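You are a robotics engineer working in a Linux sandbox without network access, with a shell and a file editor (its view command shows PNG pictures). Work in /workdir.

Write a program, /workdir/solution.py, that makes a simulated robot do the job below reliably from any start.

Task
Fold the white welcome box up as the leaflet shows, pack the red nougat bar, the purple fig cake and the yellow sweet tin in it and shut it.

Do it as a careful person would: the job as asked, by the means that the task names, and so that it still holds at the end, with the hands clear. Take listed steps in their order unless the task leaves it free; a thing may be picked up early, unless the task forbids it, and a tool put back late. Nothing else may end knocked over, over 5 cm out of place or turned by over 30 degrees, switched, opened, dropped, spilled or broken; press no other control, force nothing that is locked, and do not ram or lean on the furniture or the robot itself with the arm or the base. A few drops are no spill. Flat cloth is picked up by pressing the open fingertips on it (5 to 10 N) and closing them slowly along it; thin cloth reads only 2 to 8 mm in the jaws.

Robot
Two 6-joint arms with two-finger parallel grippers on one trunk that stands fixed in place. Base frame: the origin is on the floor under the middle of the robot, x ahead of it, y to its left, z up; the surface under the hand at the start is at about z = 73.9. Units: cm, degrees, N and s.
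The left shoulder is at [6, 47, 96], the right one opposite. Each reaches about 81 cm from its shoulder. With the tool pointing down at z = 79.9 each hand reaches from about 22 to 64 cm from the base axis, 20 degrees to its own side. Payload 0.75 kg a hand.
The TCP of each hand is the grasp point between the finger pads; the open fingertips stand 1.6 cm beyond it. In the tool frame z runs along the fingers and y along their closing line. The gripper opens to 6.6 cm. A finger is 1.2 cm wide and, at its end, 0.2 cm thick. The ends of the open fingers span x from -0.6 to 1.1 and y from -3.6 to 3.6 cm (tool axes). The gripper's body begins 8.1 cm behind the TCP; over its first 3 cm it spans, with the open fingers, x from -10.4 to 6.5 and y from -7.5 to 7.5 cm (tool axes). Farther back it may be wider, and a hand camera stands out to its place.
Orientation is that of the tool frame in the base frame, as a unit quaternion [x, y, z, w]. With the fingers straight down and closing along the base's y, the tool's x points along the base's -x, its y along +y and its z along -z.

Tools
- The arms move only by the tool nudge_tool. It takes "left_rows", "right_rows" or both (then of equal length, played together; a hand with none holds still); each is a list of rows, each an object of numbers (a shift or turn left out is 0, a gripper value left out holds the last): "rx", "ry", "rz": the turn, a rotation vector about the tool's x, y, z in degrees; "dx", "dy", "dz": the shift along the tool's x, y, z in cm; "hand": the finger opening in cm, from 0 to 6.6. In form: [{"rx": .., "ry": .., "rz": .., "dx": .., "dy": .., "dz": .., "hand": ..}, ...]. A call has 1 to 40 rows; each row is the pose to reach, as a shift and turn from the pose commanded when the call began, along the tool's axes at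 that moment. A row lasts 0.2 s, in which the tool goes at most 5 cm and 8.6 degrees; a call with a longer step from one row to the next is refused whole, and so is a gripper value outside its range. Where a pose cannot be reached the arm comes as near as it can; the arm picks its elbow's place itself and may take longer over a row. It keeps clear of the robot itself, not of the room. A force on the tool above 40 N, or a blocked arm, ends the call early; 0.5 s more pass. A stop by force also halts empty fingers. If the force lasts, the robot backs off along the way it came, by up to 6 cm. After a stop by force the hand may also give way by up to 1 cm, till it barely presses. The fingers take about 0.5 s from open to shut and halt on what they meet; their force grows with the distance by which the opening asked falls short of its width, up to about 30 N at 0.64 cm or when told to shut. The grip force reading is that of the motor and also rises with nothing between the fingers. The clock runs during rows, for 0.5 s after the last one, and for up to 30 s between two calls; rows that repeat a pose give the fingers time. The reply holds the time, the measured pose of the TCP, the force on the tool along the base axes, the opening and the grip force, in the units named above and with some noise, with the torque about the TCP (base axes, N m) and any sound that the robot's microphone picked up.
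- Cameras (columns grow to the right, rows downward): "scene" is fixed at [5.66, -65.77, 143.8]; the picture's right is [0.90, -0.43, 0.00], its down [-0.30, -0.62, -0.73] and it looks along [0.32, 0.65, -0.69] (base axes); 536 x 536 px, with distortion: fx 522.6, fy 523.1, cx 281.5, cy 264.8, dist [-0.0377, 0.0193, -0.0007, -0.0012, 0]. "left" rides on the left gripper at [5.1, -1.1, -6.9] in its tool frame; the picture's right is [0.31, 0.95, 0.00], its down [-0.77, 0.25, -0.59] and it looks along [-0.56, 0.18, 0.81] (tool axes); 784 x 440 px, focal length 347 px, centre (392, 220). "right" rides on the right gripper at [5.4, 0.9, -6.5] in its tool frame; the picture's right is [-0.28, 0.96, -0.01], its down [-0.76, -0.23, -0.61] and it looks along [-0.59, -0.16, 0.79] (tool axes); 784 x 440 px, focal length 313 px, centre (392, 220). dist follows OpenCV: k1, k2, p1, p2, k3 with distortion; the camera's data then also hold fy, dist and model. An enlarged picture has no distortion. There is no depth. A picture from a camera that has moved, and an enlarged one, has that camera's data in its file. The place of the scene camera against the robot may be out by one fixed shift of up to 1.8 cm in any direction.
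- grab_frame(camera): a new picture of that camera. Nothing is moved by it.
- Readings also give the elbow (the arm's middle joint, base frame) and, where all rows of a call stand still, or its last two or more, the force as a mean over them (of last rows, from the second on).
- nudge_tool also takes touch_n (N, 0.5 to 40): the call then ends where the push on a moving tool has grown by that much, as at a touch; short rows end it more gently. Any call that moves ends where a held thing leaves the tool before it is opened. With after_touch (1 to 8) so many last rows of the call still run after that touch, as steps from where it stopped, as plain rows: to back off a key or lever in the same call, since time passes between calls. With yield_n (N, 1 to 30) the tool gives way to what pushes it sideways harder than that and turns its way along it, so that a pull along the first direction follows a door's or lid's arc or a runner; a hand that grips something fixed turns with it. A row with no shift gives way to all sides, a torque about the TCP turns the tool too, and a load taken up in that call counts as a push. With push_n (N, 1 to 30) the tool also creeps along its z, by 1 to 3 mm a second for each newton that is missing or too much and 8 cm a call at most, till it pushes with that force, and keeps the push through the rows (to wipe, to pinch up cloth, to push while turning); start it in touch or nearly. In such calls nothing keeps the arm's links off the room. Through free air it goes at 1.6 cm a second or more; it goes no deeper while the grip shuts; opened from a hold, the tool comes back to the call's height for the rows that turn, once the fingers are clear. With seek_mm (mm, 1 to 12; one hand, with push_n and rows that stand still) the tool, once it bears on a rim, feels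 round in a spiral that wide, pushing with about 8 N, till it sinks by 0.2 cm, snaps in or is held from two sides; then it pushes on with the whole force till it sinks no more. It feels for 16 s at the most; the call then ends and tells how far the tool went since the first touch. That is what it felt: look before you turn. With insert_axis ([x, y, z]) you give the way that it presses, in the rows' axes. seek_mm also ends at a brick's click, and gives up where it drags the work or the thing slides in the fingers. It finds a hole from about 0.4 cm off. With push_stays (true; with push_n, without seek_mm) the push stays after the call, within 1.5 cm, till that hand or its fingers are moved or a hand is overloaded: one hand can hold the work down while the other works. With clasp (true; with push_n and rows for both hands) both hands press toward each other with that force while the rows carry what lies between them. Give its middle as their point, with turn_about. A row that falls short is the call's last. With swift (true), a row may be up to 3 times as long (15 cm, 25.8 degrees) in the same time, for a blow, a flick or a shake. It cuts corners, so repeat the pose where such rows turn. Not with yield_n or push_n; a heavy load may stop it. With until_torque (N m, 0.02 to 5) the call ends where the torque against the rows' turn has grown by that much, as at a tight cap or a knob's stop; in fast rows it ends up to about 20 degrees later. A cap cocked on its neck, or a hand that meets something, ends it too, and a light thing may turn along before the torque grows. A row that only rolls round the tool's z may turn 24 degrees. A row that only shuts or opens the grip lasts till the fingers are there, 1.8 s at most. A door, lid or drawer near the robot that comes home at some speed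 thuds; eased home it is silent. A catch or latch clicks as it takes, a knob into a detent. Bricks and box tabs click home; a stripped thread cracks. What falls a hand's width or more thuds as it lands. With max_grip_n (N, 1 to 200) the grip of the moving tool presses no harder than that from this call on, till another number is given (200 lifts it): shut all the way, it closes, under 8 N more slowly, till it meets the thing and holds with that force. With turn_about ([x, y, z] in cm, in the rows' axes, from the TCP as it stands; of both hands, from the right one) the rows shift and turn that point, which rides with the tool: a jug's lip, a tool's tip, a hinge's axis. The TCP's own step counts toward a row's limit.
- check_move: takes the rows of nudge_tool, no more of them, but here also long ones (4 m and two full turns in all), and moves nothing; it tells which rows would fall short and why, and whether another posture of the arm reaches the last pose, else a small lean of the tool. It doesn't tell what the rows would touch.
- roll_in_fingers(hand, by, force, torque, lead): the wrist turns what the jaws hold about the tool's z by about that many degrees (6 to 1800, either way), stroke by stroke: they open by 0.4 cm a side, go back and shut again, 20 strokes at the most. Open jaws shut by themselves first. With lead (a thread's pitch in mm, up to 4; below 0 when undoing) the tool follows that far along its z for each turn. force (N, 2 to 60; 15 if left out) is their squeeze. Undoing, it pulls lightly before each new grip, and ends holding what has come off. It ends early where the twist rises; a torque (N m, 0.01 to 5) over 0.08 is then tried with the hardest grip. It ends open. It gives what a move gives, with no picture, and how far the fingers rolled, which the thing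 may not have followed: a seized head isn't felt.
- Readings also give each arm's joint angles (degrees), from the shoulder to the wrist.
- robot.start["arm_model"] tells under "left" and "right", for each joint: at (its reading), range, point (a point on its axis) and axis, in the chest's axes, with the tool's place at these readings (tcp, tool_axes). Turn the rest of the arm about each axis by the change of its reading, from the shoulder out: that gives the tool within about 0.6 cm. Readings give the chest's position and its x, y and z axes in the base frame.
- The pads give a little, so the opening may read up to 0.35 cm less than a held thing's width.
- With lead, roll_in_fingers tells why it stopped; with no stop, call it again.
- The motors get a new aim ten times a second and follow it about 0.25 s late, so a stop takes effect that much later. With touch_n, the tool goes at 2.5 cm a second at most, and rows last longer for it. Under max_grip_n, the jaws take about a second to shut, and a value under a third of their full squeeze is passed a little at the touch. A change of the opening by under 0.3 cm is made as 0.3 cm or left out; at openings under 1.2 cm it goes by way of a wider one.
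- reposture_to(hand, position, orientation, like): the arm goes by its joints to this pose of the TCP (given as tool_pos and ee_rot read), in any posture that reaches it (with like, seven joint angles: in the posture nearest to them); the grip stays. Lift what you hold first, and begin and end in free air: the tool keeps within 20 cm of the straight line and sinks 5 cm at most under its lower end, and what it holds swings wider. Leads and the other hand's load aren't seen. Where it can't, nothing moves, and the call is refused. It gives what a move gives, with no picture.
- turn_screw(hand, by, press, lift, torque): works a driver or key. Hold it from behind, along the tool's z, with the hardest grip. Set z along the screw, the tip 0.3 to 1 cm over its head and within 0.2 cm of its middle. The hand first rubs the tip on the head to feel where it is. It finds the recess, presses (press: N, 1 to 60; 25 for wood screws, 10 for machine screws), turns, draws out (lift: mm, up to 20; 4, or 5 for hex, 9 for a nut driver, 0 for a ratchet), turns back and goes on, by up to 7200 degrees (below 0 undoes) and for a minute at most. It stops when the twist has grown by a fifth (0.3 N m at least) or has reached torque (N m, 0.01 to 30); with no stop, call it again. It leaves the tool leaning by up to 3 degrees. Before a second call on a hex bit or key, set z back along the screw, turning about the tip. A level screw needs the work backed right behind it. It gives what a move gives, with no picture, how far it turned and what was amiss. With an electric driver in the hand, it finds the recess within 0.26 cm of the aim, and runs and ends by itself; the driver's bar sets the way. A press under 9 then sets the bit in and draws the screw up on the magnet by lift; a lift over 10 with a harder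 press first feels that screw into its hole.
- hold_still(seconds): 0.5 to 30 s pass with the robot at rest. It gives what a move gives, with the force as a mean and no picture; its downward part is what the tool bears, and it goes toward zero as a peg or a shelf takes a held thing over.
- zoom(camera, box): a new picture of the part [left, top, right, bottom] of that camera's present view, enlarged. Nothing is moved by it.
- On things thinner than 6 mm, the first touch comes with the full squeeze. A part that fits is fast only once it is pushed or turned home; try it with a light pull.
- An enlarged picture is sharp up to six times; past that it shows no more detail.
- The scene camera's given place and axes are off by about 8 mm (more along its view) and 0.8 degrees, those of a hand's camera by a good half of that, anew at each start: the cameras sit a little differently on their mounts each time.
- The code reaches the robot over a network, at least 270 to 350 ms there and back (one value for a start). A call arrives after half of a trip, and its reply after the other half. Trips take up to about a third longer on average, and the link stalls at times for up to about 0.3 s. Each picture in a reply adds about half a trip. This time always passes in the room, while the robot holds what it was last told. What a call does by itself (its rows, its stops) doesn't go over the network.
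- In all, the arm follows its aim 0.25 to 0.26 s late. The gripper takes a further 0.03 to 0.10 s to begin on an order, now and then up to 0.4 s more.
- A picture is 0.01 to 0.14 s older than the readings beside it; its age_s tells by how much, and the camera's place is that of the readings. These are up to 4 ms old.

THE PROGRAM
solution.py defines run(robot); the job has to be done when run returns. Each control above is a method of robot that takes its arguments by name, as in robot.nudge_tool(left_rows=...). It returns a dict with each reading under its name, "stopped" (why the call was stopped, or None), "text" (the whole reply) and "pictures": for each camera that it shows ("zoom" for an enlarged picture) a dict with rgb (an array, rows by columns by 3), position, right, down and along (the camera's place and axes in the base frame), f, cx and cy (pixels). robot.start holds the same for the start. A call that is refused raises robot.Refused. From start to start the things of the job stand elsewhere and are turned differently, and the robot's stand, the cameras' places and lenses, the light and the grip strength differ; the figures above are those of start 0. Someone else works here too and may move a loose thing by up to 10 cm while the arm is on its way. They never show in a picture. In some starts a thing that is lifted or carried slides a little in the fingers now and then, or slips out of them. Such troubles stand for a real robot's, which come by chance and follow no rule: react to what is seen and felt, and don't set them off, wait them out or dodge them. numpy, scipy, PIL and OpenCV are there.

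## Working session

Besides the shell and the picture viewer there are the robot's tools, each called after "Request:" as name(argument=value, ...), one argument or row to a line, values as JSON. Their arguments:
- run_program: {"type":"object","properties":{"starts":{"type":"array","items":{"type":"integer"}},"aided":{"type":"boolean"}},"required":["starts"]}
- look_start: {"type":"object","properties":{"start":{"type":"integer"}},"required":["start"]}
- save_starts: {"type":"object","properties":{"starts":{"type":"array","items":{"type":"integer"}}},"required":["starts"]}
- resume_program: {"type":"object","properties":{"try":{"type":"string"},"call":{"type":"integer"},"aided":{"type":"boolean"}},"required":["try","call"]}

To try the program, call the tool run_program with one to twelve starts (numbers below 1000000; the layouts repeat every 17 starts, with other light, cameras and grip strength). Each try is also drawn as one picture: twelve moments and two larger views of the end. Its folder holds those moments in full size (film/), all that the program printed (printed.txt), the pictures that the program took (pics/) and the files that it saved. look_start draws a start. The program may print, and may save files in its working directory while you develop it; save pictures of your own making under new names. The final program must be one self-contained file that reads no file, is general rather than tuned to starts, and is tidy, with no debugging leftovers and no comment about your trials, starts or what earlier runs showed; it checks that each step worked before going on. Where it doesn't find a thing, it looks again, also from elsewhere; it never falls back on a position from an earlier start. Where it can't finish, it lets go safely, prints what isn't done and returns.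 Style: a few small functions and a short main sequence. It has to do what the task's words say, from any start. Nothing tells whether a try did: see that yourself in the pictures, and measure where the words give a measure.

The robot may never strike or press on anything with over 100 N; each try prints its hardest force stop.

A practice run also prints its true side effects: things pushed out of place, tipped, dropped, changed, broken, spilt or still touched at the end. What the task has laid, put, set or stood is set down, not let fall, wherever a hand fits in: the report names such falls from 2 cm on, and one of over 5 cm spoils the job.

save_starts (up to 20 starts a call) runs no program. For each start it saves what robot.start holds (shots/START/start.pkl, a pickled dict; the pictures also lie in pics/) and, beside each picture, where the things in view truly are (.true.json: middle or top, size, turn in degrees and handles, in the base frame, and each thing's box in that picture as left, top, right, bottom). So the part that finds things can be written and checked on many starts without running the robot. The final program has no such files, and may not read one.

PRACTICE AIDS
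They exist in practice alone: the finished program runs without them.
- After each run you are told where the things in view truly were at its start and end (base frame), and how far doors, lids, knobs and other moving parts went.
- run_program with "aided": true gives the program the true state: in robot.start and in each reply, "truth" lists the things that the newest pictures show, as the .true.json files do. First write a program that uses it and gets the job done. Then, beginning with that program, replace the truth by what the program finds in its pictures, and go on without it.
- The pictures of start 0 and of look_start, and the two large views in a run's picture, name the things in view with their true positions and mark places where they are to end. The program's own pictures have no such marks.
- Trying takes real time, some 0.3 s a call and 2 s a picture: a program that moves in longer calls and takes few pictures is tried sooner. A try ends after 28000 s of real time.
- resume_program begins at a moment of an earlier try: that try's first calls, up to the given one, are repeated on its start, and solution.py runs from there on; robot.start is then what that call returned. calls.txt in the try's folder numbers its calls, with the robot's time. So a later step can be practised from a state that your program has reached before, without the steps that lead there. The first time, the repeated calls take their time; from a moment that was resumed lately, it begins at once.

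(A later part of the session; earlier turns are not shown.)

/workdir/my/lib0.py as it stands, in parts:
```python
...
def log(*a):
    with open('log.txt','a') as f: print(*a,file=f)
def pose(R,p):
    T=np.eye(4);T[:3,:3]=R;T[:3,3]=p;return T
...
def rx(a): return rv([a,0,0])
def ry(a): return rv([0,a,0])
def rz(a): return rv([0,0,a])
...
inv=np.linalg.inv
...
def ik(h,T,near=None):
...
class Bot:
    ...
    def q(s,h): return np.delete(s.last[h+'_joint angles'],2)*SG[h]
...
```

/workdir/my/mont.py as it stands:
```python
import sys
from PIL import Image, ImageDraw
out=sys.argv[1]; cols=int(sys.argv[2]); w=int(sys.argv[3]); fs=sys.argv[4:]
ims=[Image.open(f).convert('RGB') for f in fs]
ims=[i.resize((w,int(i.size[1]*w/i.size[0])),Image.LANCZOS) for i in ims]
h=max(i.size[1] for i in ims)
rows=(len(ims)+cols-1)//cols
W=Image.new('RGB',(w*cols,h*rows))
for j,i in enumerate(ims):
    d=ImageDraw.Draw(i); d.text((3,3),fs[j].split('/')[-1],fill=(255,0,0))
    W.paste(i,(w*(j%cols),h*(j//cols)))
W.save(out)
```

Request:
run_program(
  starts=[11,13,16],
  aided=true,
)

```text
start 11: the program ran to its end; ended at 212 s after 134 calls; force stops 0; side effects: none; picture: runs/007_start11/film.png
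truly, at the start (base frame, cm): white welcome box middle [31.9, -5.5, 73.8], turned -180.0 degrees; red nougat bar middle [23.4, 24.8, 74.6], turned -79.0 degrees; white welcome box inside top [31.9, -5.7, 74.0], turned -180.0 degrees; purple fig cake middle [32.1, 43.4, 74.7], turned -91.0 degrees; yellow sweet tin middle [33.0, 29.5, 74.7], turned 93.0 degrees; white welcome box left side middle [42.6, -5.5, 73.8], turned to -0.0 degrees (shut 90.0, open 0.0); white welcome box front wall middle [31.9, 5.7, 73.8], turned to -0.0 degrees (shut 90.0, open 0.0); white welcome box left front ear middle [42.6, 5.7, 73.8], turned to -0.0 degrees (shut 90.0, open 0.0); white welcome box wall top middle [31.9, 8.6, 73.8], turned to -0.0 degrees (shut 90.0, open 0.0); white welcome box back wall middle [31.9, -16.8, 73.8], turned to -0.0 degrees (shut 90.0, open 0.0); white welcome box right side middle [21.2, -5.5, 73.8], turned to -0.0 degrees (shut 90.0, open 0.0); white welcome box left back ear middle [42.6, -16.7, 73.8], turned to 0.0 degrees (shut 90.0, open 0.0); white welcome box inner wall middle [31.9, 11.4, 73.8], turned to -0.0 degrees (shut 90.0, open 0.0); white welcome box right front ear middle [21.2, 5.7, 73.8], turned to -0.0 degrees (shut 90.0, open 0.0); tennis ball middle [55.2, 31.5, 77.4], turned 118.0 degrees; white welcome box right back ear middle [21.2, -16.7, 73.8], turned to 0.0 degrees (shut 90.0, open 0.0)
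truly, at the end (base frame, cm): white welcome box middle [31.9, -5.5, 73.8], turned -180.0 degrees; red nougat bar middle [23.4, 24.8, 74.6], turned -79.0 degrees; white welcome box inside top [31.9, -5.7, 74.0], turned -180.0 degrees; purple fig cake middle [32.1, 43.4, 74.7], turned -91.0 degrees; yellow sweet tin middle [33.0, 29.5, 74.7], turned 93.0 degrees; white welcome box lid flap middle [31.9, -37.7, 73.8], turned to 0.0 degrees (shut 90.0, open 0.0); white welcome box lid middle [31.9, -27.5, 73.8], turned to 0.0 degrees (shut 90.0, open 0.0); white welcome box right lid wing middle [22.2, -27.8, 73.8], turned to 0.0 degrees (shut 90.0, open 0.0); tennis ball middle [55.2, 31.5, 77.4], turned 118.0 degrees; white welcome box left lid wing middle [41.6, -27.8, 73.8], turned to 0.0 degrees (shut 90.0, open 0.0); blue trinket dish middle [55.2, 31.5, 74.7], turned -62.0 degrees
truly, parts that move: white welcome box left side turns from 90 (shut) to 0 (open) degrees: -0 at the start, -0 to -0 on the way, -0 at the end; white welcome box front wall turns from 90 (shut) to 0 (open) degrees: -0 at the start, -0 to -0 on the way, -0 at the end; white welcome box left front ear turns from 90 (shut) to 0 (open) degrees: -0 at the start, -0 to -0 on the way, -0 at the end; white welcome box wall top turns from 90 (shut) to 0 (open) degrees: -0 at the start, -0 to -0 on the way, -0 at the end; white welcome box back wall turns from 90 (shut) to 0 (open) degrees: -0 at the start, -0 to -0 on the way, -0 at the end; white welcome box right side turns from 90 (shut) to 0 (open) degrees: -0 at the start, -0 to -0 on the way, -0 at the end; white welcome box left back ear turns from 90 (shut) to 0 (open) degrees: 0 at the start, 0 to 0 on the way, 0 at the end; white welcome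 box inner wall turns from 90 (shut) to 0 (open) degrees: -0 at the start, -0 to -0 on the way, -0 at the end

start 13: the program ran to its end; ended at 211 s after 134 calls; force stops 0; side effects: none; picture: runs/007_start13/film.png
truly, at the start (base frame, cm): white welcome box middle [35.5, -1.2, 74.3], turned 162.0 degrees; red nougat bar middle [27.0, 32.7, 75.1], turned -117.0 degrees; white welcome box inside top [35.5, -1.4, 74.4], turned 162.0 degrees; purple fig cake middle [40.6, 32.0, 75.1], turned 62.0 degrees; yellow sweet tin middle [41.3, 21.5, 75.1], turned -151.0 degrees; white welcome box right side middle [25.3, 2.0, 74.3], turned to -0.0 degrees (shut 90.0, open 0.0); white welcome box right back ear middle [21.9, -8.6, 74.3], turned to 0.0 degrees (shut 90.0, open 0.0); white welcome box right front ear middle [28.8, 12.8, 74.3], turned to -0.0 degrees (shut 90.0, open 0.0); white welcome box back wall middle [32.1, -11.9, 74.3], turned to -0.0 degrees (shut 90.0, open 0.0); white welcome box front wall middle [39.0, 9.4, 74.3], turned to -0.0 degrees (shut 90.0, open 0.0); white welcome box wall top middle [39.9, 12.2, 74.3], turned to -0.0 degrees (shut 90.0, open 0.0); white welcome box left side middle [45.7, -4.5, 74.3], turned to -0.0 degrees (shut 90.0, open 0.0); white welcome box inner wall middle [40.7, 14.9, 74.3], turned to -0.0 degrees (shut 90.0, open 0.0); white welcome box left back ear middle [42.3, -15.2, 74.3], turned to 0.0 degrees (shut 90.0, open 0.0); white welcome box left front ear middle [49.2, 6.2, 74.3], turned to -0.0 degrees (shut 90.0, open 0.0); white welcome box right lid wing middle [19.5, -19.5, 74.3], turned to 0.0 degrees (shut 90.0, open 0.0)
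truly, at the end (base frame, cm): white welcome box middle [35.5, -1.2, 74.3], turned 162.0 degrees; red nougat bar middle [27.0, 32.7, 75.1], turned -117.0 degrees; white welcome box inside top [35.5, -1.4, 74.4], turned 162.0 degrees; purple fig cake middle [40.6, 32.0, 75.1], turned 62.0 degrees; yellow sweet tin middle [41.3, 21.5, 75.1], turned -151.0 degrees; white welcome box lid flap middle [25.7, -31.9, 74.3], turned to 0.0 degrees (shut 90.0, open 0.0); white welcome box left lid wing middle [37.9, -25.4, 74.3], turned to 0.0 degrees (shut 90.0, open 0.0); white welcome box lid middle [28.8, -22.1, 74.3], turned to 0.0 degrees (shut 90.0, open 0.0); white welcome box inner wall middle [40.7, 14.9, 74.3], turned to -0.0 degrees (shut 90.0, open 0.0); white welcome box right lid wing middle [19.5, -19.5, 74.3], turned to 0.0 degrees (shut 90.0, open 0.0); white welcome box right front ear middle [28.8, 12.8, 74.3], turned to -0.0 degrees (shut 90.0, open 0.0); box leaflet middle [58.8, -24.4, 87.4], turned -92.0 degrees
truly, parts that move: white welcome box right side turns from 90 (shut) to 0 (open) degrees: -0 at the start, -0 to -0 on the way, -0 at the end; white welcome box right back ear turns from 90 (shut) to 0 (open) degrees: 0 at the start, 0 to 0 on the way, 0 at the end; white welcome box right front ear turns from 90 (shut) to 0 (open) degrees: -0 at the start, -0 to -0 on the way, -0 at the end; white welcome box back wall turns from 90 (shut) to 0 (open) degrees: -0 at the start, -0 to -0 on the way, -0 at the end; white welcome box front wall turns from 90 (shut) to 0 (open) degrees: -0 at the start, -0 to -0 on the way, -0 at the end; white welcome box wall top turns from 90 (shut) to 0 (open) degrees: -0 at the start, -0 to -0 on the way,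 -0 at the end; white welcome box left side turns from 90 (shut) to 0 (open) degrees: -0 at the start, -0 to -0 on the way, -0 at the end; white welcome box inner wall turns from 90 (shut) to 0 (open) degrees: -0 at the start, -0 to -0 on the way, -0 at the end

start 16: the program ran to its end; ended at 209 s after 134 calls; force stops 0; side effects: none; picture: runs/007_start16/film.png
truly, at the start (base frame, cm): white welcome box middle [31.9, -10.9, 75.1], turned -179.0 degrees; red nougat bar middle [56.6, 4.9, 75.9], turned 102.0 degrees; white welcome box inside top [31.9, -11.0, 75.2], turned -179.0 degrees; purple fig cake middle [45.5, 15.8, 75.9], turned 77.0 degrees; yellow sweet tin middle [33.1, 29.1, 75.9], turned -43.0 degrees; white welcome box front wall middle [31.8, 0.4, 75.1], turned to -0.0 degrees (shut 90.0, open 0.0); white welcome box left side middle [42.6, -10.7, 75.1], turned to -0.0 degrees (shut 90.0, open 0.0); white welcome box wall top middle [31.7, 3.3, 75.1], turned to -0.0 degrees (shut 90.0, open 0.0); white welcome box left front ear middle [42.5, 0.5, 75.1], turned to -0.0 degrees (shut 90.0, open 0.0); white welcome box inner wall middle [31.7, 6.1, 75.1], turned to -0.0 degrees (shut 90.0, open 0.0); white welcome box right side middle [21.2, -11.0, 75.1], turned to -0.0 degrees (shut 90.0, open 0.0); white welcome box right front ear middle [21.1, 0.3, 75.1], turned to -0.0 degrees (shut 90.0, open 0.0); white welcome box back wall middle [32.1, -22.1, 75.1], turned to -0.0 degrees (shut 90.0, open 0.0); white welcome box left back ear middle [42.8, -21.9, 75.1], turned to 0.0 degrees (shut 90.0, open 0.0); white welcome box right back ear middle [21.4, -22.2, 75.1], turned to 0.0 degrees (shut 90.0, open 0.0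); white welcome box lid middle [32.2, -32.8, 75.1], turned to 0.0 degrees (shut 90.0, open 0.0)
truly, at the end (base frame, cm): white welcome box middle [31.9, -10.9, 75.1], turned -179.0 degrees; red nougat bar middle [56.6, 4.9, 75.9], turned 102.0 degrees; white welcome box inside top [31.9, -11.0, 75.2], turned -179.0 degrees; purple fig cake middle [45.5, 15.8, 75.9], turned 77.0 degrees; yellow sweet tin middle [33.1, 29.1, 75.9], turned -43.0 degrees; white welcome box lid flap middle [32.3, -43.0, 75.1], turned to 0.0 degrees (shut 90.0, open 0.0); white welcome box lid middle [32.2, -32.8, 75.1], turned to 0.0 degrees (shut 90.0, open 0.0); white welcome box right lid wing middle [22.5, -33.2, 75.1], turned to 0.0 degrees (shut 90.0, open 0.0); white welcome box left lid wing middle [41.9, -33.0, 75.1], turned to 0.0 degrees (shut 90.0, open 0.0); white welcome box back wall middle [32.1, -22.1, 75.1], turned to -0.0 degrees (shut 90.0, open 0.0); white welcome box right back ear middle [21.4, -22.2, 75.1], turned to 0.0 degrees (shut 90.0, open 0.0); white welcome box left back ear middle [42.8, -21.9, 75.1], turned to 0.0 degrees (shut 90.0, open 0.0)
truly, parts that move: white welcome box front wall turns from 90 (shut) to 0 (open) degrees: -0 at the start, -0 to -0 on the way, -0 at the end; white welcome box left side turns from 90 (shut) to 0 (open) degrees: -0 at the start, -0 to -0 on the way, -0 at the end; white welcome box wall top turns from 90 (shut) to 0 (open) degrees: -0 at the start, -0 to -0 on the way, -0 at the end; white welcome box left front ear turns from 90 (shut) to 0 (open) degrees: -0 at the start, -0 to -0 on the way, -0 at the end; white welcome box inner wall turns from 90 (shut) to 0 (open) degrees: -0 at the start, -0 to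 -0 on the way, -0 at the end; white welcome box right side turns from 90 (shut) to 0 (open) degrees: -0 at the start, -0 to -0 on the way, -0 at the end; white welcome box right front ear turns from 90 (shut) to 0 (open) degrees: -0 at the start, -0 to -0 on the way, -0 at the end; white welcome box back wall turns from 90 (shut) to 0 (open) degrees: -0 at the start, -0 to -0 on the way, -0 at the end
```

```bash
cd /workdir; ls runs; python3 my/mont.py my/m.png 5 380 $(ls runs/007_start11/pics/*{right,left}.png | grep -v 000_ | awk 'NR%6==0') $(ls runs/008_start13/pics/*{right,left}.png | grep -v 000_ | awk 'NR%6==0') $(ls runs/009_start16/pics/*{right,left}.png | grep -v 000_ | awk 'NR%6==0')
```

```text
002_start10
003_start11
004_start1
005_start11
006_start11
007_start11
007_start13
007_start16ls: cannot access 'runs/008_start13/pics/*right.png': No such file or directory
ls: cannot access 'runs/008_start13/pics/*left.png': No such file or directory
ls: cannot access 'runs/009_start16/pics/*right.png': No such file or directory
ls: cannot access 'runs/009_start16/pics/*left.png': No such file or directory
```

View /workdir/my/m.png

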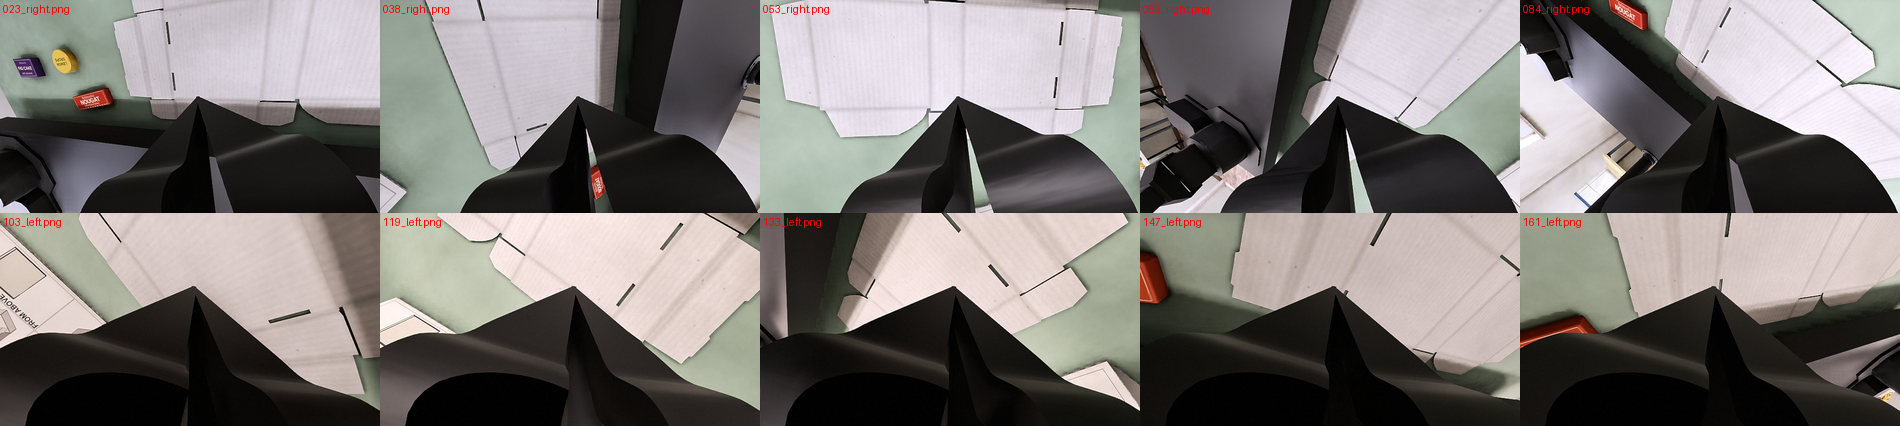

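```bash
cd /workdir && cat > my/vis0.py <<'EOF'
HALF=0.15
def _both(half): return half+[(-x,y) for x,y in half[::-1]]
PANELS={'base':(None,None,None,_both([(8.15,-8.65),(8.15,8.65)])),
 'front':('base',(0,8.65),(1,0),_both([(8.17,8.65),(8.32,9.2),(8.32,13.76)])),
 'top':('front',(0,13.76),(1,0),_both([(7.9,13.76),(7.86,14.45)])),
 'inner':('top',(0,14.45),(1,0),_both([(7.86,14.45),(7.55,19.23),(6.2,19.23),(6.03,19.54),(2.92,19.54),(2.76,19.23)])),
 'back':('base',(0,-8.65),(-1,0),_both([(8.2,-13.75),(8.2,-8.65)])),
 'lid':('back',(0,-13.75),(-1,0),_both([(7.87,-30.05),(7.87,-13.75)])),
 'flap':('lid',(0,-30.05),(-1,0),_both([(6.13,-34.32),(7.31,-30.05)]))}
for s,n in ((1,'+'),(-1,'-')):
    m=lambda P:[(s*x,y) for x,y in P][::s]
    PANELS['side'+n]=('base',(s*8.15,0),(0,-s),m([(8.15,-8.33),(13.3,-8.33),(13.3,8.33),(8.15,8.33)]))
    PANELS['fear'+n]=('side'+n,(0,8.33),(1,0),m([(13.1,8.33),(13.1,12.3),(12.1,14.29),(8.52,14.29),(8.52,8.33)]))
    PANELS['bear'+n]=('side'+n,(0,-8.33),(-1,0),m([(8.53,-8.33),(8.53,-13.99),(12.12,-13.99),(13.12,-11.98),(13.12,-8.33)]))
    PANELS['wing'+n]=('lid',(s*7.68,0),(0,-s),m([(7.68,-29.3),(7.91,-29.27),(12.11,-27.62),(12.11,-18.94),(11.33,-17.29),(10.44,-16.01),(9.52,-15.02),(8.65,-14.43),(7.68,-14.29)]))
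NAMES=list(PANELS)
TRUE_NAMES={'front wall':'front','wall top':'top','inner wall':'inner','back wall':'back','lid':'lid','lid flap':'flap','left side':'side+','right side':'side-','left front ear':'fear+','right front ear':'fear-','left back ear':'bear+','right back ear':'bear-','left lid wing':'wing+','right lid wing':'wing-'}
def panel_frames(ang):
    F={}
    for n,(par,piv,ax,_) in PANELS.items():
        if par is None: F[n]=np.eye(4); continue
        a=ang.get(n,0.)
        if a==0: F[n]=F[par]; continue
        R=cv2.Rodrigues(np.radians(a)*np.array([*ax,0.]))[0]; p=np.array([*piv,0.]); F[n]=F[par]@pose(R,p-R@p)
    return np.array([F[n] for n in NAMES])
def inside(poly,P):
    A=np.array(poly);B=np.roll(A,-1,0); x,y=P[:,:1],P[:,1:2]
    with np.errstate(all='ignore'):
        c=((A[:,1]>y)!=(B[:,1]>y))&(x<(B[:,0]-A[:,0])*(y-A[:,1])/(B[:,1]-A[:,1])+A[:,0])
    return c.sum(1)%2==1
def rim(step=0.3):
    out=[]
    loops=[(i,PANELS[n][3]) for i,n in enumerate(NAMES)]+[(0,[(x-1.84,7.82),(x-1.84,8.29),(x+1.84,8.29),(x+1.84,7.82)]) for x in(-4.5,4.5)]
    for j,(i,poly) in enumerate(loops):
        A=np.array(poly)
        for a,b in zip(A,np.roll(A,-1,0)):
            L=np.linalg.norm(b-a); k=int(round(L/step))
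            if not k: continue
            t=(b-a)/L; nrm=np.array([t[1],-t[0]]); P=a+(b-a)*((np.arange(k)+.5)/k)[:,None]
            if j<len(NAMES): P=P[~np.any([inside(PANELS[n][3],P+0.08*nrm) for n in NAMES],0)]
            out+=[(i,*p,f*HALF,*t,0,*nrm,0) for p in P for f in (1,-1)]
    out=np.array(out); return out[:,0].astype(int),out[:,1:4],out[:,4:7],out[:,7:10]
RI,RP,RT,RN=rim()
def campose(c):
    U,_,V=np.linalg.svd(np.c_[c['right'],c['down'],c['along']]); return pose(U@V,c['position'])
def project(c,Tc,P):
    d=(P-Tc[:3,3])@Tc[:3,:3]; z=np.maximum(d[...,2:],1e-3)
    return d[...,:2]/z*c['f']+[c['cx'],c['cy']]
def place(F,idx,P): return np.einsum('nij,nj->ni',F[idx,:3,:3],P)+F[idx,:3,3]
def visible(F,eye):
    P=place(F,RI,RP); d=eye-P; dn=d/np.linalg.norm(d,axis=1)[:,None]
    ok=np.einsum('ni,ni->n',F[RI,:3,2],dn)*np.sign(RP[:,2])>0.1
    for i,n in enumerate(NAMES):
        p=(P-F[i,:3,3])@F[i,:3,:3]; e=(eye-F[i,:3,3])@F[i,:3,:3]
        for z in (HALF,-HALF):
            t=(z-p[:,2])/(e[2]-p[:,2]+1e-9); k=np.nonzero(ok&(t>0.002)&(t<1)&(RI!=i))[0]
            ok[k[inside(PANELS[n][3],p[k]+t[k,None]*(e-p[k]))]]=False
    return ok
def whiteness(rgb):
    L=np.log(cv2.GaussianBlur(rgb.astype('f'),(0,0),0.7)+25)
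    return (L[...,0]+L[...,2])/2-1.0*np.clip(L[...,1]-(L[...,0]+L[...,2])/2,-.15,.3)
def sample(W,uv):
    return cv2.remap(W,uv[...,0].astype('f')-.5,uv[...,1].astype('f')-.5,cv2.INTER_LINEAR,borderMode=cv2.BORDER_REPLICATE)
def darkmask(rgb):
    v=cv2.GaussianBlur(rgb.astype('f'),(0,0),1.0); g=v[...,1]-(v[...,0]+v[...,2])/2
    m=((v.max(2)<60)&(g<6)).astype('uint8')
    return cv2.dilate(cv2.morphologyEx(m,cv2.MORPH_OPEN,np.ones((15,15),'uint8')),np.ones((7,7),'uint8'))
def draw(c,Tc,ang,im=None,col=(255,0,0)):
    im=c['rgb'].copy() if im is None else im; F=panel_frames(ang); ok=visible(F,Tc[:3,3])
    for u,v in project(c,Tc,place(F,RI[ok],RP[ok])):
        if abs(u)<3000 and abs(v)<3000: cv2.circle(im,(int(u),int(v)),1,col,-1)
    return im
def fit_cam(c,T0,ang={}):
    W=whiteness(c['rgb']); dark=darkmask(c['rgb']); H,Wd=W.shape
    F=panel_frames(ang); ok=visible(F,T0[:3,3]); P=place(F,RI[ok],RP[ok]); Tn=place(F,RI[ok],RP[ok]+.05*RT[ok]); Nn=place(F,RI[ok],RP[ok]+.05*RN[ok])
    def geo(T):
        uv=project(c,T,P); t=project(c,T,Tn)-uv; n=t[:,::-1]*[1,-1]; n/=np.linalg.norm(n,axis=1)[:,None]+1e-9
        return uv,n*np.sign(np.sum(n*(project(c,T,Nn)-uv),1))[:,None]
    mv=lambda x:T0@pose(cv2.Rodrigues(np.radians(x[:3]))[0],x[3:])
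    Wb=cv2.GaussianBlur(W,(0,0),1); gx,gy=cv2.Sobel(Wb,-1,1,0)/8,cv2.Sobel(Wb,-1,0,1)/8; mag=np.hypot(gx,gy)+1e-6
    O=np.array([cv2.GaussianBlur(cv2.dilate((np.clip((mag-.015)/.04,0,1)*(-(gx*np.cos(a)+gy*np.sin(a))/mag>.9)*(1-dark)).astype('f'),np.ones((5,5))),(0,0),3) for a in np.arange(16)*np.pi/8])
    uv,n=geo(T0); k=np.nonzero((abs(uv-[Wd/2,H/2])<[Wd/2+40,H/2+40]).all(1))[0][::2]; o=np.round(np.arctan2(n[k,1],n[k,0])*8/np.pi).astype(int)%16
    G=np.stack(np.meshgrid(np.arange(-8,8.1,.8),np.arange(-8,8.1,.8),np.arange(-8,8.1,1.6)),-1).reshape(-1,3)
    d=((P[k]-T0[:3,3])@T0[:3,:3])@Rot.from_rotvec(np.radians(G)).as_matrix(); u=(d[...,:2]/d[...,2:]*c['f']+[c['cx'],c['cy']]).astype(int)
    inn=(u>=0).all(-1)&(u<[Wd,H]).all(-1); sc=(O[o,u[...,1]*inn,u[...,0]*inn]*inn).sum(1)
    x=np.r_[G[sc.argmax()],0,0,0]; sig=np.array([5,5,5,1.5,1.5,1.5])
    for r in (12,9,7,5,4,3,2,1.5,1.5):
        uv,n=geo(mv(x)); k=np.nonzero((abs(uv-[Wd/2,H/2])<[Wd/2-3,H/2-3]).all(1))[0]; k=k[dark[uv[k,1].astype(int),uv[k,0].astype(int)]==0]
        s=np.arange(-r*1.5-1.5,r*1.5+1.6,.5); pr=sample(W,uv[k,None]+n[k,None]*s[:,None]); g=(pr[:,:-4]-pr[:,4:])/2; s=s[2:-2]
        pk=(g[:,1:-1]>=g[:,2:])&(g[:,1:-1]>g[:,:-2]); j=(np.minimum(g[:,1:-1],.12)*pk*np.exp(-.5*(s[1:-1]/r)**2)).argmax(1)+1; i=np.arange(len(k))
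        a,b,cc=g[i,j-1],g[i,j],g[i,j+1]; e=s[j]+.25*np.clip((a-cc)/(a-2*b+cc-1e-9),-1,1); w0=np.clip((b-.025)/.04,0,1)*pk[i,j-1]
        J=np.array([np.sum((project(c,mv(x+.01*np.eye(6)[m]),P[k])-uv[k])*n[k],1)/.01 for m in range(6)]).T
        dx=np.zeros(6)
        for _ in range(5):
            w=w0/(1+((e-J@dx)/(r/2.5))**2)**2/(r/2)**2
            A=J.T@(J*w[:,None])+np.diag(1/sig**2); dx=np.linalg.solve(A,J.T@(w*e)-x/sig**2)
        x=x+dx
    good=(w0>.5)&(abs(e-J@dx)<1)
    return mv(x),x,good.sum(),len(k),A
EOF
cat > my/calfit.py <<'EOF'
exec(open('my/lib0.py').read()); exec(open('my/vis0.py').read())
def boxpose(t):
    A=[];B=[]
    for n,x in t.items():
        if n in TRUE_NAMES and abs(x['now'])<1:
            m=TRUE_NAMES[n]; s=-1 if m[-1]=='-' else 1
            c={'side':(10.72,0),'fear':(10.7,11.25),'bear':(10.7,-11.19),'wing':(9.65,-22.26),'front':(0,11.23),'top':(0,14.11),'inner':(0,16.95),'back':(0,-11.22),'lid':(0,-21.92),'flap':(0,-32.2)}[m.strip('+-')]
            A.append((c[0]*s,c[1]));B.append(x['centre'][:2])
    A=np.array(A)@[1,1j];B=np.array(B)@[1,1j]; th=np.angle(np.sum((B-B.mean())*np.conj(A-A.mean()))); p=B.mean()-A.mean()*np.exp(1j*th)
    return pose(rz(np.degrees(th)),[p.real,p.imag,(t['']['centre'][2]+sum(t['']['foot_top_z']))/3])
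if __name__=='__main__':
  out={};ims=[]
  for st in (11,13,16):
    d=pickle.load(open(f'runs/007_start{st}/cal.pkl','rb')); B=boxpose(d['t']); out[st]=[]
    for i,e in enumerate(d['D']):
        c=e['pic']; c['rgb']=cv2.imdecode(c['rgb'],1); T0=inv(B)@campose(c)
        t=time.time(); T,x,g,n,A=fit_cam(c,T0)
        if i%10==3: print(st,i,e['h'],x,g,n,np.sqrt(np.diag(inv(A))),round(time.time()-t,2))
        if i%20==3: ims.append(cv2.resize(draw(c,T,{},draw(c,T0,{},col=(0,0,255))),None,fx=.7,fy=.7,interpolation=cv2.INTER_AREA))
        out[st].append(dict(h=e['h'],cmd=e['cmd'],last=e['last'],nom=campose(c),true=B@T,g=g,n=n,A=A))
    print(np.array([e['g']/max(1,e['n']) for e in out[st]]))
  pickle.dump(out,open('my/calfit.pkl','wb'))
  cv2.imwrite('my/m.png',np.vstack([np.hstack(ims[i:i+3]) for i in (0,3,6)])[...,::-1])
EOF
python3 my/calfit.py
```

```text
11 3 right [-2.8   0.56  1.96  0.56 -0.83  0.09] 361 440 [0.06 0.03 0.02 0.02 0.02 0.01] 0.16
11 13 right [ 1.52  1.61  2.32 -0.56 -0.13 -0.58] 150 173 [0.07 0.1  0.07 0.05 0.03 0.01] 0.14
11 23 right [-0.51 -2.67 -0.44  0.56  0.48 -0.23] 277 285 [0.11 0.12 0.07 0.08 0.07 0.03] 0.14
11 33 left [-0.05 -4.09  2.8   0.58  0.27  1.17] 118 141 [0.2  0.29 0.06 0.1  0.06 0.07] 0.12
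11 43 left [-0.51 -2.85  6.05  0.6  -0.29  1.59] 221 238 [0.14 0.07 0.05 0.03 0.05 0.03] 0.13
11 53 left [ 2.71 -4.19  4.74  0.76  0.62  1.18] 212 252 [0.1  0.07 0.06 0.04 0.04 0.03] 0.21
[0.96 0.92 0.94 0.82 0.97 0.86 0.85 0.82 0.82 0.97 0.93 0.95 0.84 0.87 0.99 0.97 0.95 0.82 0.7  0.91 0.77 0.9  0.94 0.97 0.96 0.92 0.93 0.89 0.94 0.95 0.35 0.66 0.8  0.84 0.9  0.68 0.94 0.87 0.83
 0.76 0.88 0.85 0.79 0.93 0.8  0.76 0.87 0.85 0.81 0.88 0.83 0.9  0.6  0.84 0.89 0.89 0.76 0.72 0.73 0.98]
13 3 right [ 0.15  1.32  1.29 -0.21 -0.82 -0.93] 387 433 [0.06 0.09 0.03 0.05 0.03 0.01] 0.16
13 13 right [ 1.11 -2.45 -0.58  0.38  0.14 -1.19] 295 364 [0.08 0.07 0.04 0.04 0.04 0.03] 0.14
13 23 right [-1.81  0.22  0.58 -0.13 -0.74 -0.97] 284 358 [0.1  0.12 0.05 0.07 0.05 0.02] 0.16
13 33 left [ 3.54 -1.04 -0.65  0.49  1.18 -0.47] 78 194 [0.48 0.19 0.1  0.08 0.19 0.04] 0.12
13 43 left [ 1.08 -0.   -0.5   0.05  0.44 -1.2 ] 254 315 [0.17 0.1  0.07 0.07 0.09 0.04] 0.15
13 53 left [-0.03 -0.02  0.08 -0.01  0.06 -1.29] 207 285 [0.13 0.08 0.05 0.04 0.06 0.03] 0.14
[0.9  0.89 0.88 0.89 0.88 0.82 0.83 0.84 0.98 0.79 0.79 0.72 0.93 0.81 0.95 0.91 0.79 0.7  0.77 0.89 0.76 0.77 0.92 0.79 0.96 0.92 0.84 0.81 0.88 0.81 0.79 0.74 0.82 0.4  0.66 0.47 0.84 0.54 0.58
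 0.82 0.88 0.78 0.84 0.81 0.76 0.78 0.77 0.76 0.8  0.79 0.59 0.77 0.51 0.73 0.85 0.79 0.66 0.8  0.78 0.8 ]
16 3 right [-0.96 -3.34  3.69  0.68 -0.46  0.03] 264 304 [0.08 0.05 0.03 0.03 0.04 0.01] 0.21
16 13 right [-3.95  2.84  2.83  0.63  0.49 -0.89] 51 132 [1.08 2.18 1.61 1.29 0.28 0.21] 0.13
16 23 right [ 1.44 -3.65  4.19  1.12 -0.01 -0.2 ] 148 195 [0.15 0.28 0.13 0.16 0.07 0.04] 0.15
16 33 left [-1.96 -2.38 -2.77  0.88 -1.26 -0.08] 71 149 [0.25 0.41 0.13 0.24 0.11 0.11] 0.13
16 43 left [ 0.19 -0.97 -1.97  0.02  0.67 -0.09] 212 234 [0.11 0.08 0.05 0.04 0.04 0.01] 0.12
16 53 left [-0.41  1.97  0.13 -0.23  0.7   0.21] 226 297 [0.09 0.04 0.04 0.03 0.04 0.02] 0.15
[0.89 0.85 0.82 0.87 0.93 0.81 0.73 0.8  0.99 0.85 0.73 0.79 0.96 0.39 0.84 0.98 0.97 0.76 0.9  0.78 0.96 0.76 0.77 0.76 0.77 0.73 0.88 0.86 0.89 0.83 0.56 0.68 0.67 0.48 0.62 0.67 0.82 0.79 0.85
 0.79 0.86 0.88 0.81 0.91 0.68 0.86 0.71 0.64 0.77 0.87 0.8  0.77 0.9  0.76 0.74 0.79 0.66 0.75 0.58 0.58]
```

View /workdir/my/m.png

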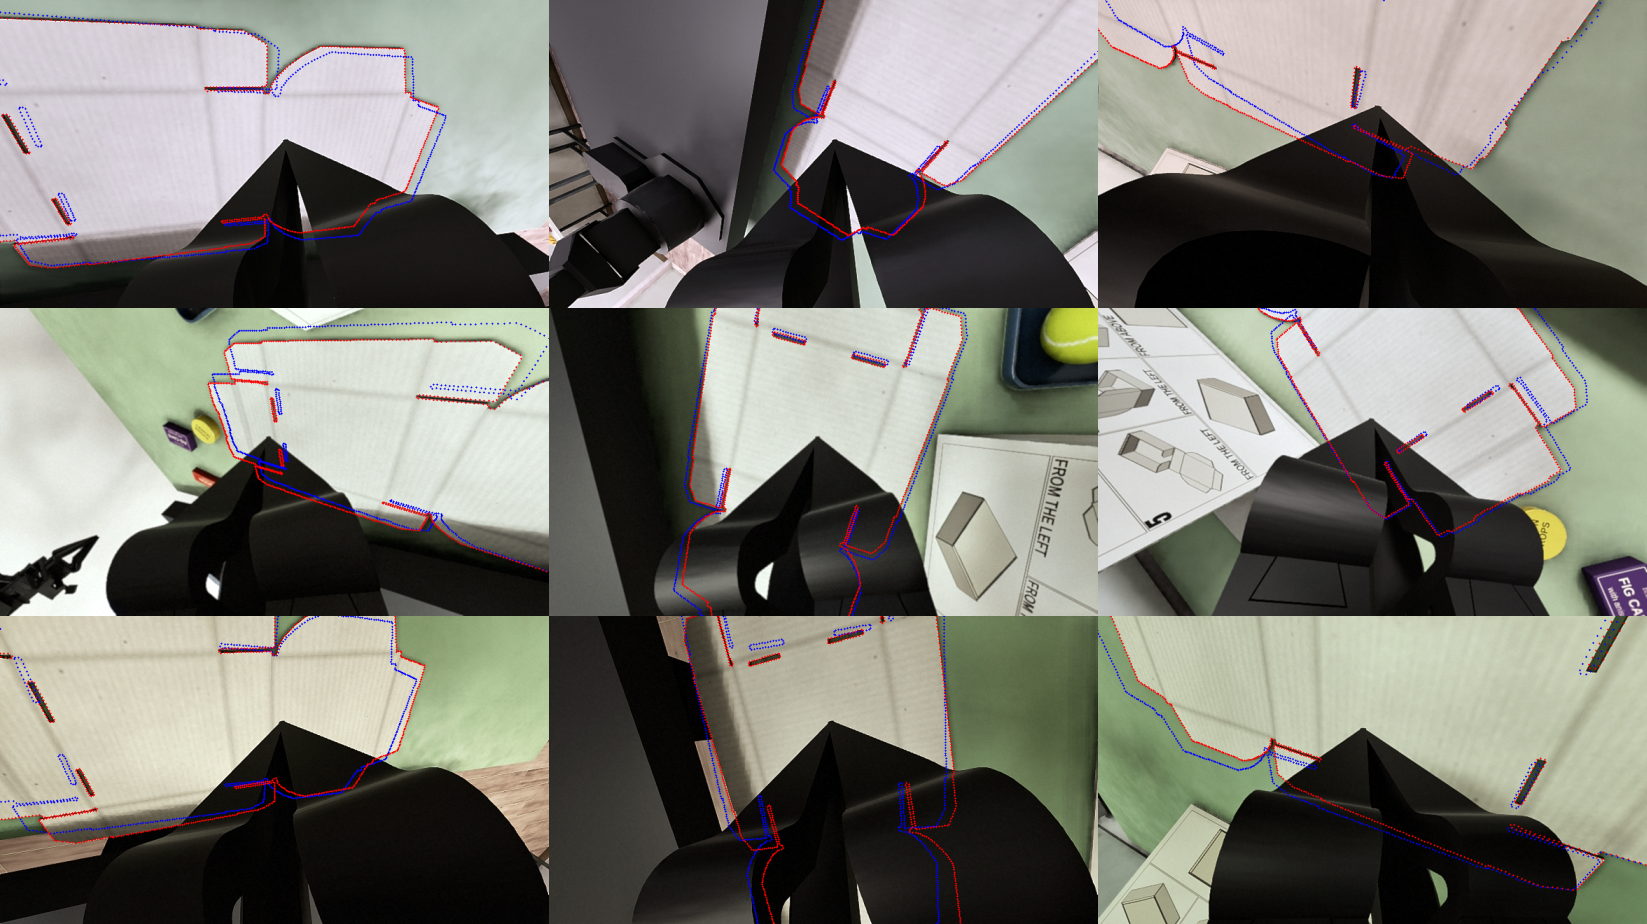

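```bash
cd /workdir && cat > my/calan.py <<'EOF'
exec(open('my/lib0.py').read())
from scipy.optimize import least_squares
out=pickle.load(open('my/calfit.pkl','rb'))
def chain(q):
    R=rz(q[0]); ax=[np.array([0,0,1.]),R[:,1]]; pt=[np.zeros(3)]*2
    R=R@ry(q[1]); p=R@[5.955,0,30]; ax.append(R[:,1]); pt.append(p)
    R=R@ry(q[2]-90); p=p+R@[30,0,0]; ax.append(R[:,0]); R=R@rx(q[3]); ax.append(R[:,1]); R=R@ry(q[4]); ax.append(R[:,0]); pt+=[p]*3
    return np.array(ax),np.array(pt),R@rx(q[5])@E
def grav(q):
    ax,pt,R=chain(q); M=[(1,.79,pt[2]*.68),(2,.73,pt[2]+(pt[3]-pt[2])*.62),(5,.85,pt[3]+R@[-1.0,0,8.5])]
    return np.array([sum(m*.0981*np.cross(c-pt[j],[0,0,-1])@ax[j] for k,m,c in M if j<=k) for j in range(6)])
def get(st,h):
    D=[]
    for e in out[st]:
        if e['h']!=h: continue
        L=e['last']; T=pose(Rot.from_quat(L[h+'_ee_rot']).as_matrix(),L[h+'_tool_pos']); e['T']=T; e['M']=inv(T)@e['nom']; e['q']=ik(h,T); e['tau']=grav(e['q']); e['dir']=np.sign(e['q']-D[-1]['q']) if D else np.zeros(6); D.append(e)
    return D
if __name__=='__main__':
  for st,h in ((11,'right'),(13,'right')):
    print(st,h)
    for e in get(st,h):
        if e['g']>190 and e['g']>.75*e['n']: print(np.round(e['q']).astype(int),e['tau'][1:],e['dir'].astype(int),ik(h,e['true']@inv(e['M']))-e['q'])
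EOF
python3 my/calan.py
```

```text
11 right
[  35   19   95   30   47 -155] [ 6.87  3.7  -0.29  0.11 -0.04] [0 0 0 0 0 0] [-0.51  1.96 -3.14 -0.2   4.15  1.77]
[  50   12  104  -13   48 -155] [6.08 3.55 0.09 0.11 0.01] [ 1 -1  1 -1  1  1] [-1.59  1.8  -2.46  1.81  3.57 -1.17]
[  52   26   81  -17   80 -153] [ 7.35  3.52  0.16 -0.16  0.03] [ 1  1 -1 -1  1  1] [-1.29  1.64 -2.56  0.94  3.53 -0.54]
[  46   23   94  -11   63 -152] [ 6.88  3.35  0.08 -0.08  0.01] [-1 -1  1  1 -1  1] [-1.21  1.61 -2.49  1.09  3.67 -0.41]
[  43   25   84    9   53 -141] [ 7.57  3.78 -0.14  0.15 -0.03] [-1  1 -1  1 -1  1] [-0.93  2.16 -3.32  0.89  4.48  0.34]
[  62    9  104   -5   44 -130] [ 5.94  3.76 -0.01  0.22 -0.02] [ 1 -1  1 -1 -1  1] [-0.98  0.89 -0.89  0.81  2.67  0.4 ]
[  60   19   91   -5   66 -129] [ 6.82  3.59 -0.   -0.01  0.  ] [-1  1 -1 -1  1  1] [-1.13  1.31 -1.67  0.99  3.25  0.  ]
[  54   20  110   28   30 -124] [ 6.49  3.18 -0.19  0.14 -0.03] [-1  1  1  1 -1  1] [-1.31  0.86 -1.62  0.47  3.89  0.43]
[  46   20  101   -2   53 -120] [ 6.63  3.33 -0.04  0.04 -0.01] [-1 -1 -1 -1  1  1] [-0.94  1.51 -2.37  0.86  3.83  0.23]
[  45    1  120  -13   35 -119] [ 4.88  3.58  0.03  0.25 -0.02] [-1 -1  1 -1 -1  1] [-1.03  1.72 -2.18  1.42  3.38 -0.38]
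[ 41  55  42  10 106 -99] [ 9.32  3.52 -0.2  -0.29  0.03] [-1  1 -1  1  1  1] [-0.85  3.71 -6.75  1.22  6.15  0.96]
[ 48  54  38  14 110 -58] [ 9.37  3.62 -0.23 -0.21  0.04] [ 1 -1 -1  1  1  1] [-1.01  2.66 -4.98  1.17  5.13  0.92]
[ 33  30  74  12  82 -45] [ 7.88  3.69 -0.19 -0.03  0.02] [-1 -1  1  1 -1  1] [-0.61  2.4  -3.93  0.89  4.57  0.79]
[ 41   7 116  29  50 -17] [ 5.39  3.44 -0.22  0.11  0.03] [ 1 -1  1  1 -1  1] [-0.68  1.47 -2.27  0.48  3.48  1.19]
[36 31 81 17 84 10] [ 7.7   3.47 -0.18 -0.12  0.02] [-1 -1 -1 -1  1  1] [-0.66  1.89 -3.05  0.76  3.77  0.93]
[50 52 49 10 94 26] [ 9.33  3.64 -0.09 -0.12  0.  ] [-1  1 -1  1  1  1] [-0.91  2.68 -4.78  0.79  4.71  0.66]
[42 33 65 22 95 42] [ 8.17  3.7  -0.21 -0.1   0.01] [-1 -1  1  1  1  1] [-0.6   1.86 -2.89  0.7   3.52  1.12]
[ 56  20 109  -4  45  43] [6.41 3.1  0.07 0.13 0.  ] [ 1 -1  1 -1 -1  1] [-1.28  1.2  -1.79  1.    2.93 -0.06]
[ 43  19 116  59  35  61] [ 6.14  2.94 -0.2  -0.04  0.02] [-1 -1  1  1 -1  1] [-1.21  0.88 -1.59 -0.06  3.19  1.28]
[ 50  32  65  14 100  99] [ 7.95  3.57 -0.09 -0.23 -0.03] [ 1  1 -1 -1  1  1] [-0.78  2.1  -3.65  0.61  4.1   0.9 ]
[ 46  20  98  29  47 105] [ 6.86  3.58 -0.17  0.12  0.01] [-1 -1  1  1 -1  1] [-1.07  0.95 -1.58  0.58  3.14  0.61]
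[ 32  22  87  36  77 106] [ 7.06  3.55 -0.33 -0.12 -0.03] [-1  1 -1  1  1  1] [-1.04  2.54 -3.61  0.69  4.23  1.15]
[ 29   8 111  32  53 111] [ 5.55  3.42 -0.21  0.01 -0.01] [-1 -1  1 -1 -1  1] [-0.56  1.59 -2.37  0.18  3.29  1.23]
[ 41  15 111  19  32 144] [ 6.1   3.31 -0.08  0.18 -0.  ] [ 1  1 -1 -1 -1  1] [-1.19  1.85 -2.77  0.67  4.2   0.26]
[ 42  20 103  19  37 160] [ 6.65  3.39 -0.11  0.14 -0.01] [ 1  1 -1 -1  1  1] [-1.21  1.87 -2.84  0.71  4.36  0.41]
[ 39  32  67  31  80 163] [ 8.07  3.72 -0.34 -0.08 -0.04] [-1  1 -1  1  1  1] [-1.    2.89 -4.38  0.72  4.9   1.19]
13 right
[  50   20   90  -12   53 -156] [7.03 3.71 0.09 0.12 0.01] [0 0 0 0 0 0] [-0.7   1.98 -5.02 -0.07  3.91 -1.17]
[  52   38   59  -16   89 -156] [ 8.46  3.65  0.17 -0.15  0.03] [ 1  1 -1 -1  1  1] [-0.32  4.2  -8.84 -1.54  5.17 -0.85]
[  46   33   77  -11   71 -153] [ 7.97  3.54  0.09 -0.08  0.01] [-1 -1  1  1 -1  1] [-0.36  2.6  -6.14 -1.2   4.29 -0.31]
[  37   30   78   26   53 -149] [ 8.04  3.84 -0.29  0.13 -0.04] [-1 -1  1  1 -1  1] [-0.95  1.86 -3.87 -1.92  3.5   1.19]
[  43   37   64    8   62 -139] [ 8.65  3.94 -0.15  0.16 -0.03] [ 1  1 -1 -1  1  1] [-0.89  2.82 -6.05 -1.12  4.79  0.34]
[  61   18   90   -4   49 -132] [ 6.99  3.87 -0.02  0.22 -0.02] [ 1 -1  1 -1 -1  1] [-0.86  1.68 -4.36 -0.64  4.1  -0.88]
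[  58   30   73   -5   73 -131] [ 7.88  3.73 -0.   -0.01  0.  ] [-1  1 -1 -1  1  1] [-0.65  1.7  -4.09 -1.42  3.22  0.05]
[  46   30   84   -2   60 -121] [ 7.71  3.55 -0.04  0.03 -0.01] [-1  1  1  1 -1  1] [-1.04  1.1  -3.34 -1.11  3.18 -0.44]
[  46   10  107  -13   38 -119] [ 5.95  3.69  0.03  0.25 -0.02] [-1 -1  1 -1 -1  1] [-1.04  0.43 -2.72  0.27  2.95 -1.92]
[  53   28   96   24   37 -119] [ 7.45  3.4  -0.21  0.15 -0.03] [ 1  1 -1  1 -1  1] [-1.06 -0.42  0.52 -1.31  0.7   0.21]
[  57   17  106  -12   35 -105] [ 6.44  3.46  0.01  0.24 -0.03] [ 1 -1  1 -1 -1  1] [-1.14 -0.51 -0.9  -0.06  1.86 -1.41]
[ 35  41  53  12  91 -41] [ 8.85  3.82 -0.2  -0.01  0.02] [-1  1 -1  1  1  1] [-0.11 -0.56  0.13 -1.62  1.43  0.9 ]
[ 39  42  60   6  89 -13] [ 8.78  3.71 -0.09 -0.05  0.01] [ 1  1  1 -1 -1  1] [ 0.83 -0.76 -0.63 -2.03  2.61  1.97]
[ 42  16 102  27  54 -12] [ 6.51  3.6  -0.22  0.13  0.03] [ 1 -1  1  1 -1  1] [ 1.18 -1.84  1.16 -2.77  0.93  3.27]
[ 35  20 112  43  40  12] [ 6.4   3.08 -0.19  0.06  0.04] [-1  1  1  1 -1  1] [ 1.78 -1.91  0.81 -3.51  0.31  4.68]
[37 40 61 17 92 14] [ 8.65  3.69 -0.19 -0.08  0.02] [ 1  1 -1 -1  1  1] [ 0.93 -1.28  0.48 -1.8   1.19  2.23]
[55 28 95 -3 51 42] [7.41 3.35 0.07 0.14 0.  ] [ 1 -1  1 -1 -1  1] [ 2.02 -0.89  0.7  -2.81  0.97  3.83]
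[ 43  49  33  23 108  48] [ 9.25  3.73 -0.21 -0.06  0.01] [-1  1 -1  1  1  1] [ 1.34  1.98 -5.59 -1.51  3.82  3.8 ]
[ 44  27 103  52  37  70] [ 7.12  3.22 -0.21  0.02  0.02] [ 1 -1  1  1 -1  1] [ 1.56 -0.82 -2.07 -6.27  1.43  7.66]
[ 50  50  33  15 114 103] [ 9.13  3.58 -0.09 -0.22 -0.03] [ 1  1 -1 -1  1  1] [  1.49  10.93 -22.26   0.08  11.69   6.12]
[ 46  29  81  27  53 109] [ 7.9   3.76 -0.18  0.13  0.01] [-1 -1  1  1 -1  1] [ 1.11  0.7  -3.58 -3.35  2.89  4.21]
[ 34  33  68  36  82 113] [ 8.11  3.7  -0.34 -0.09 -0.03] [-1  1 -1  1  1  1] [ 1.45  2.98 -7.68 -2.69  4.03  5.19]
[ 32  17  98  30  55 116] [ 6.57  3.57 -0.22  0.04 -0.01] [-1 -1  1 -1 -1  1] [ 1.7   1.15 -4.87 -4.15  3.3   5.22]
[ 42  23  96  15  38 149] [ 7.14  3.54 -0.07  0.19 -0.  ] [ 1  1 -1 -1 -1  1] [ 0.47  0.85 -4.08 -3.12  4.01  2.95]
[ 46  29  96  26  24 154] [ 7.54  3.46 -0.1   0.25 -0.01] [ 1  1 -1  1 -1  1] [-0.49  0.69 -3.83 -3.48  4.57  3.1 ]
[ 43  29  87  15  44 165] [ 7.71  3.62 -0.11  0.15 -0.01] [-1  1 -1 -1  1  1] [-0.24  1.85 -5.11 -1.99  4.52  1.69]
[ 50  16 109  21  22 167] [ 6.38  3.5  -0.09  0.29 -0.02] [ 1 -1  1  1 -1  1] [-0.96  0.58 -3.55 -1.98  4.56  1.13]
```

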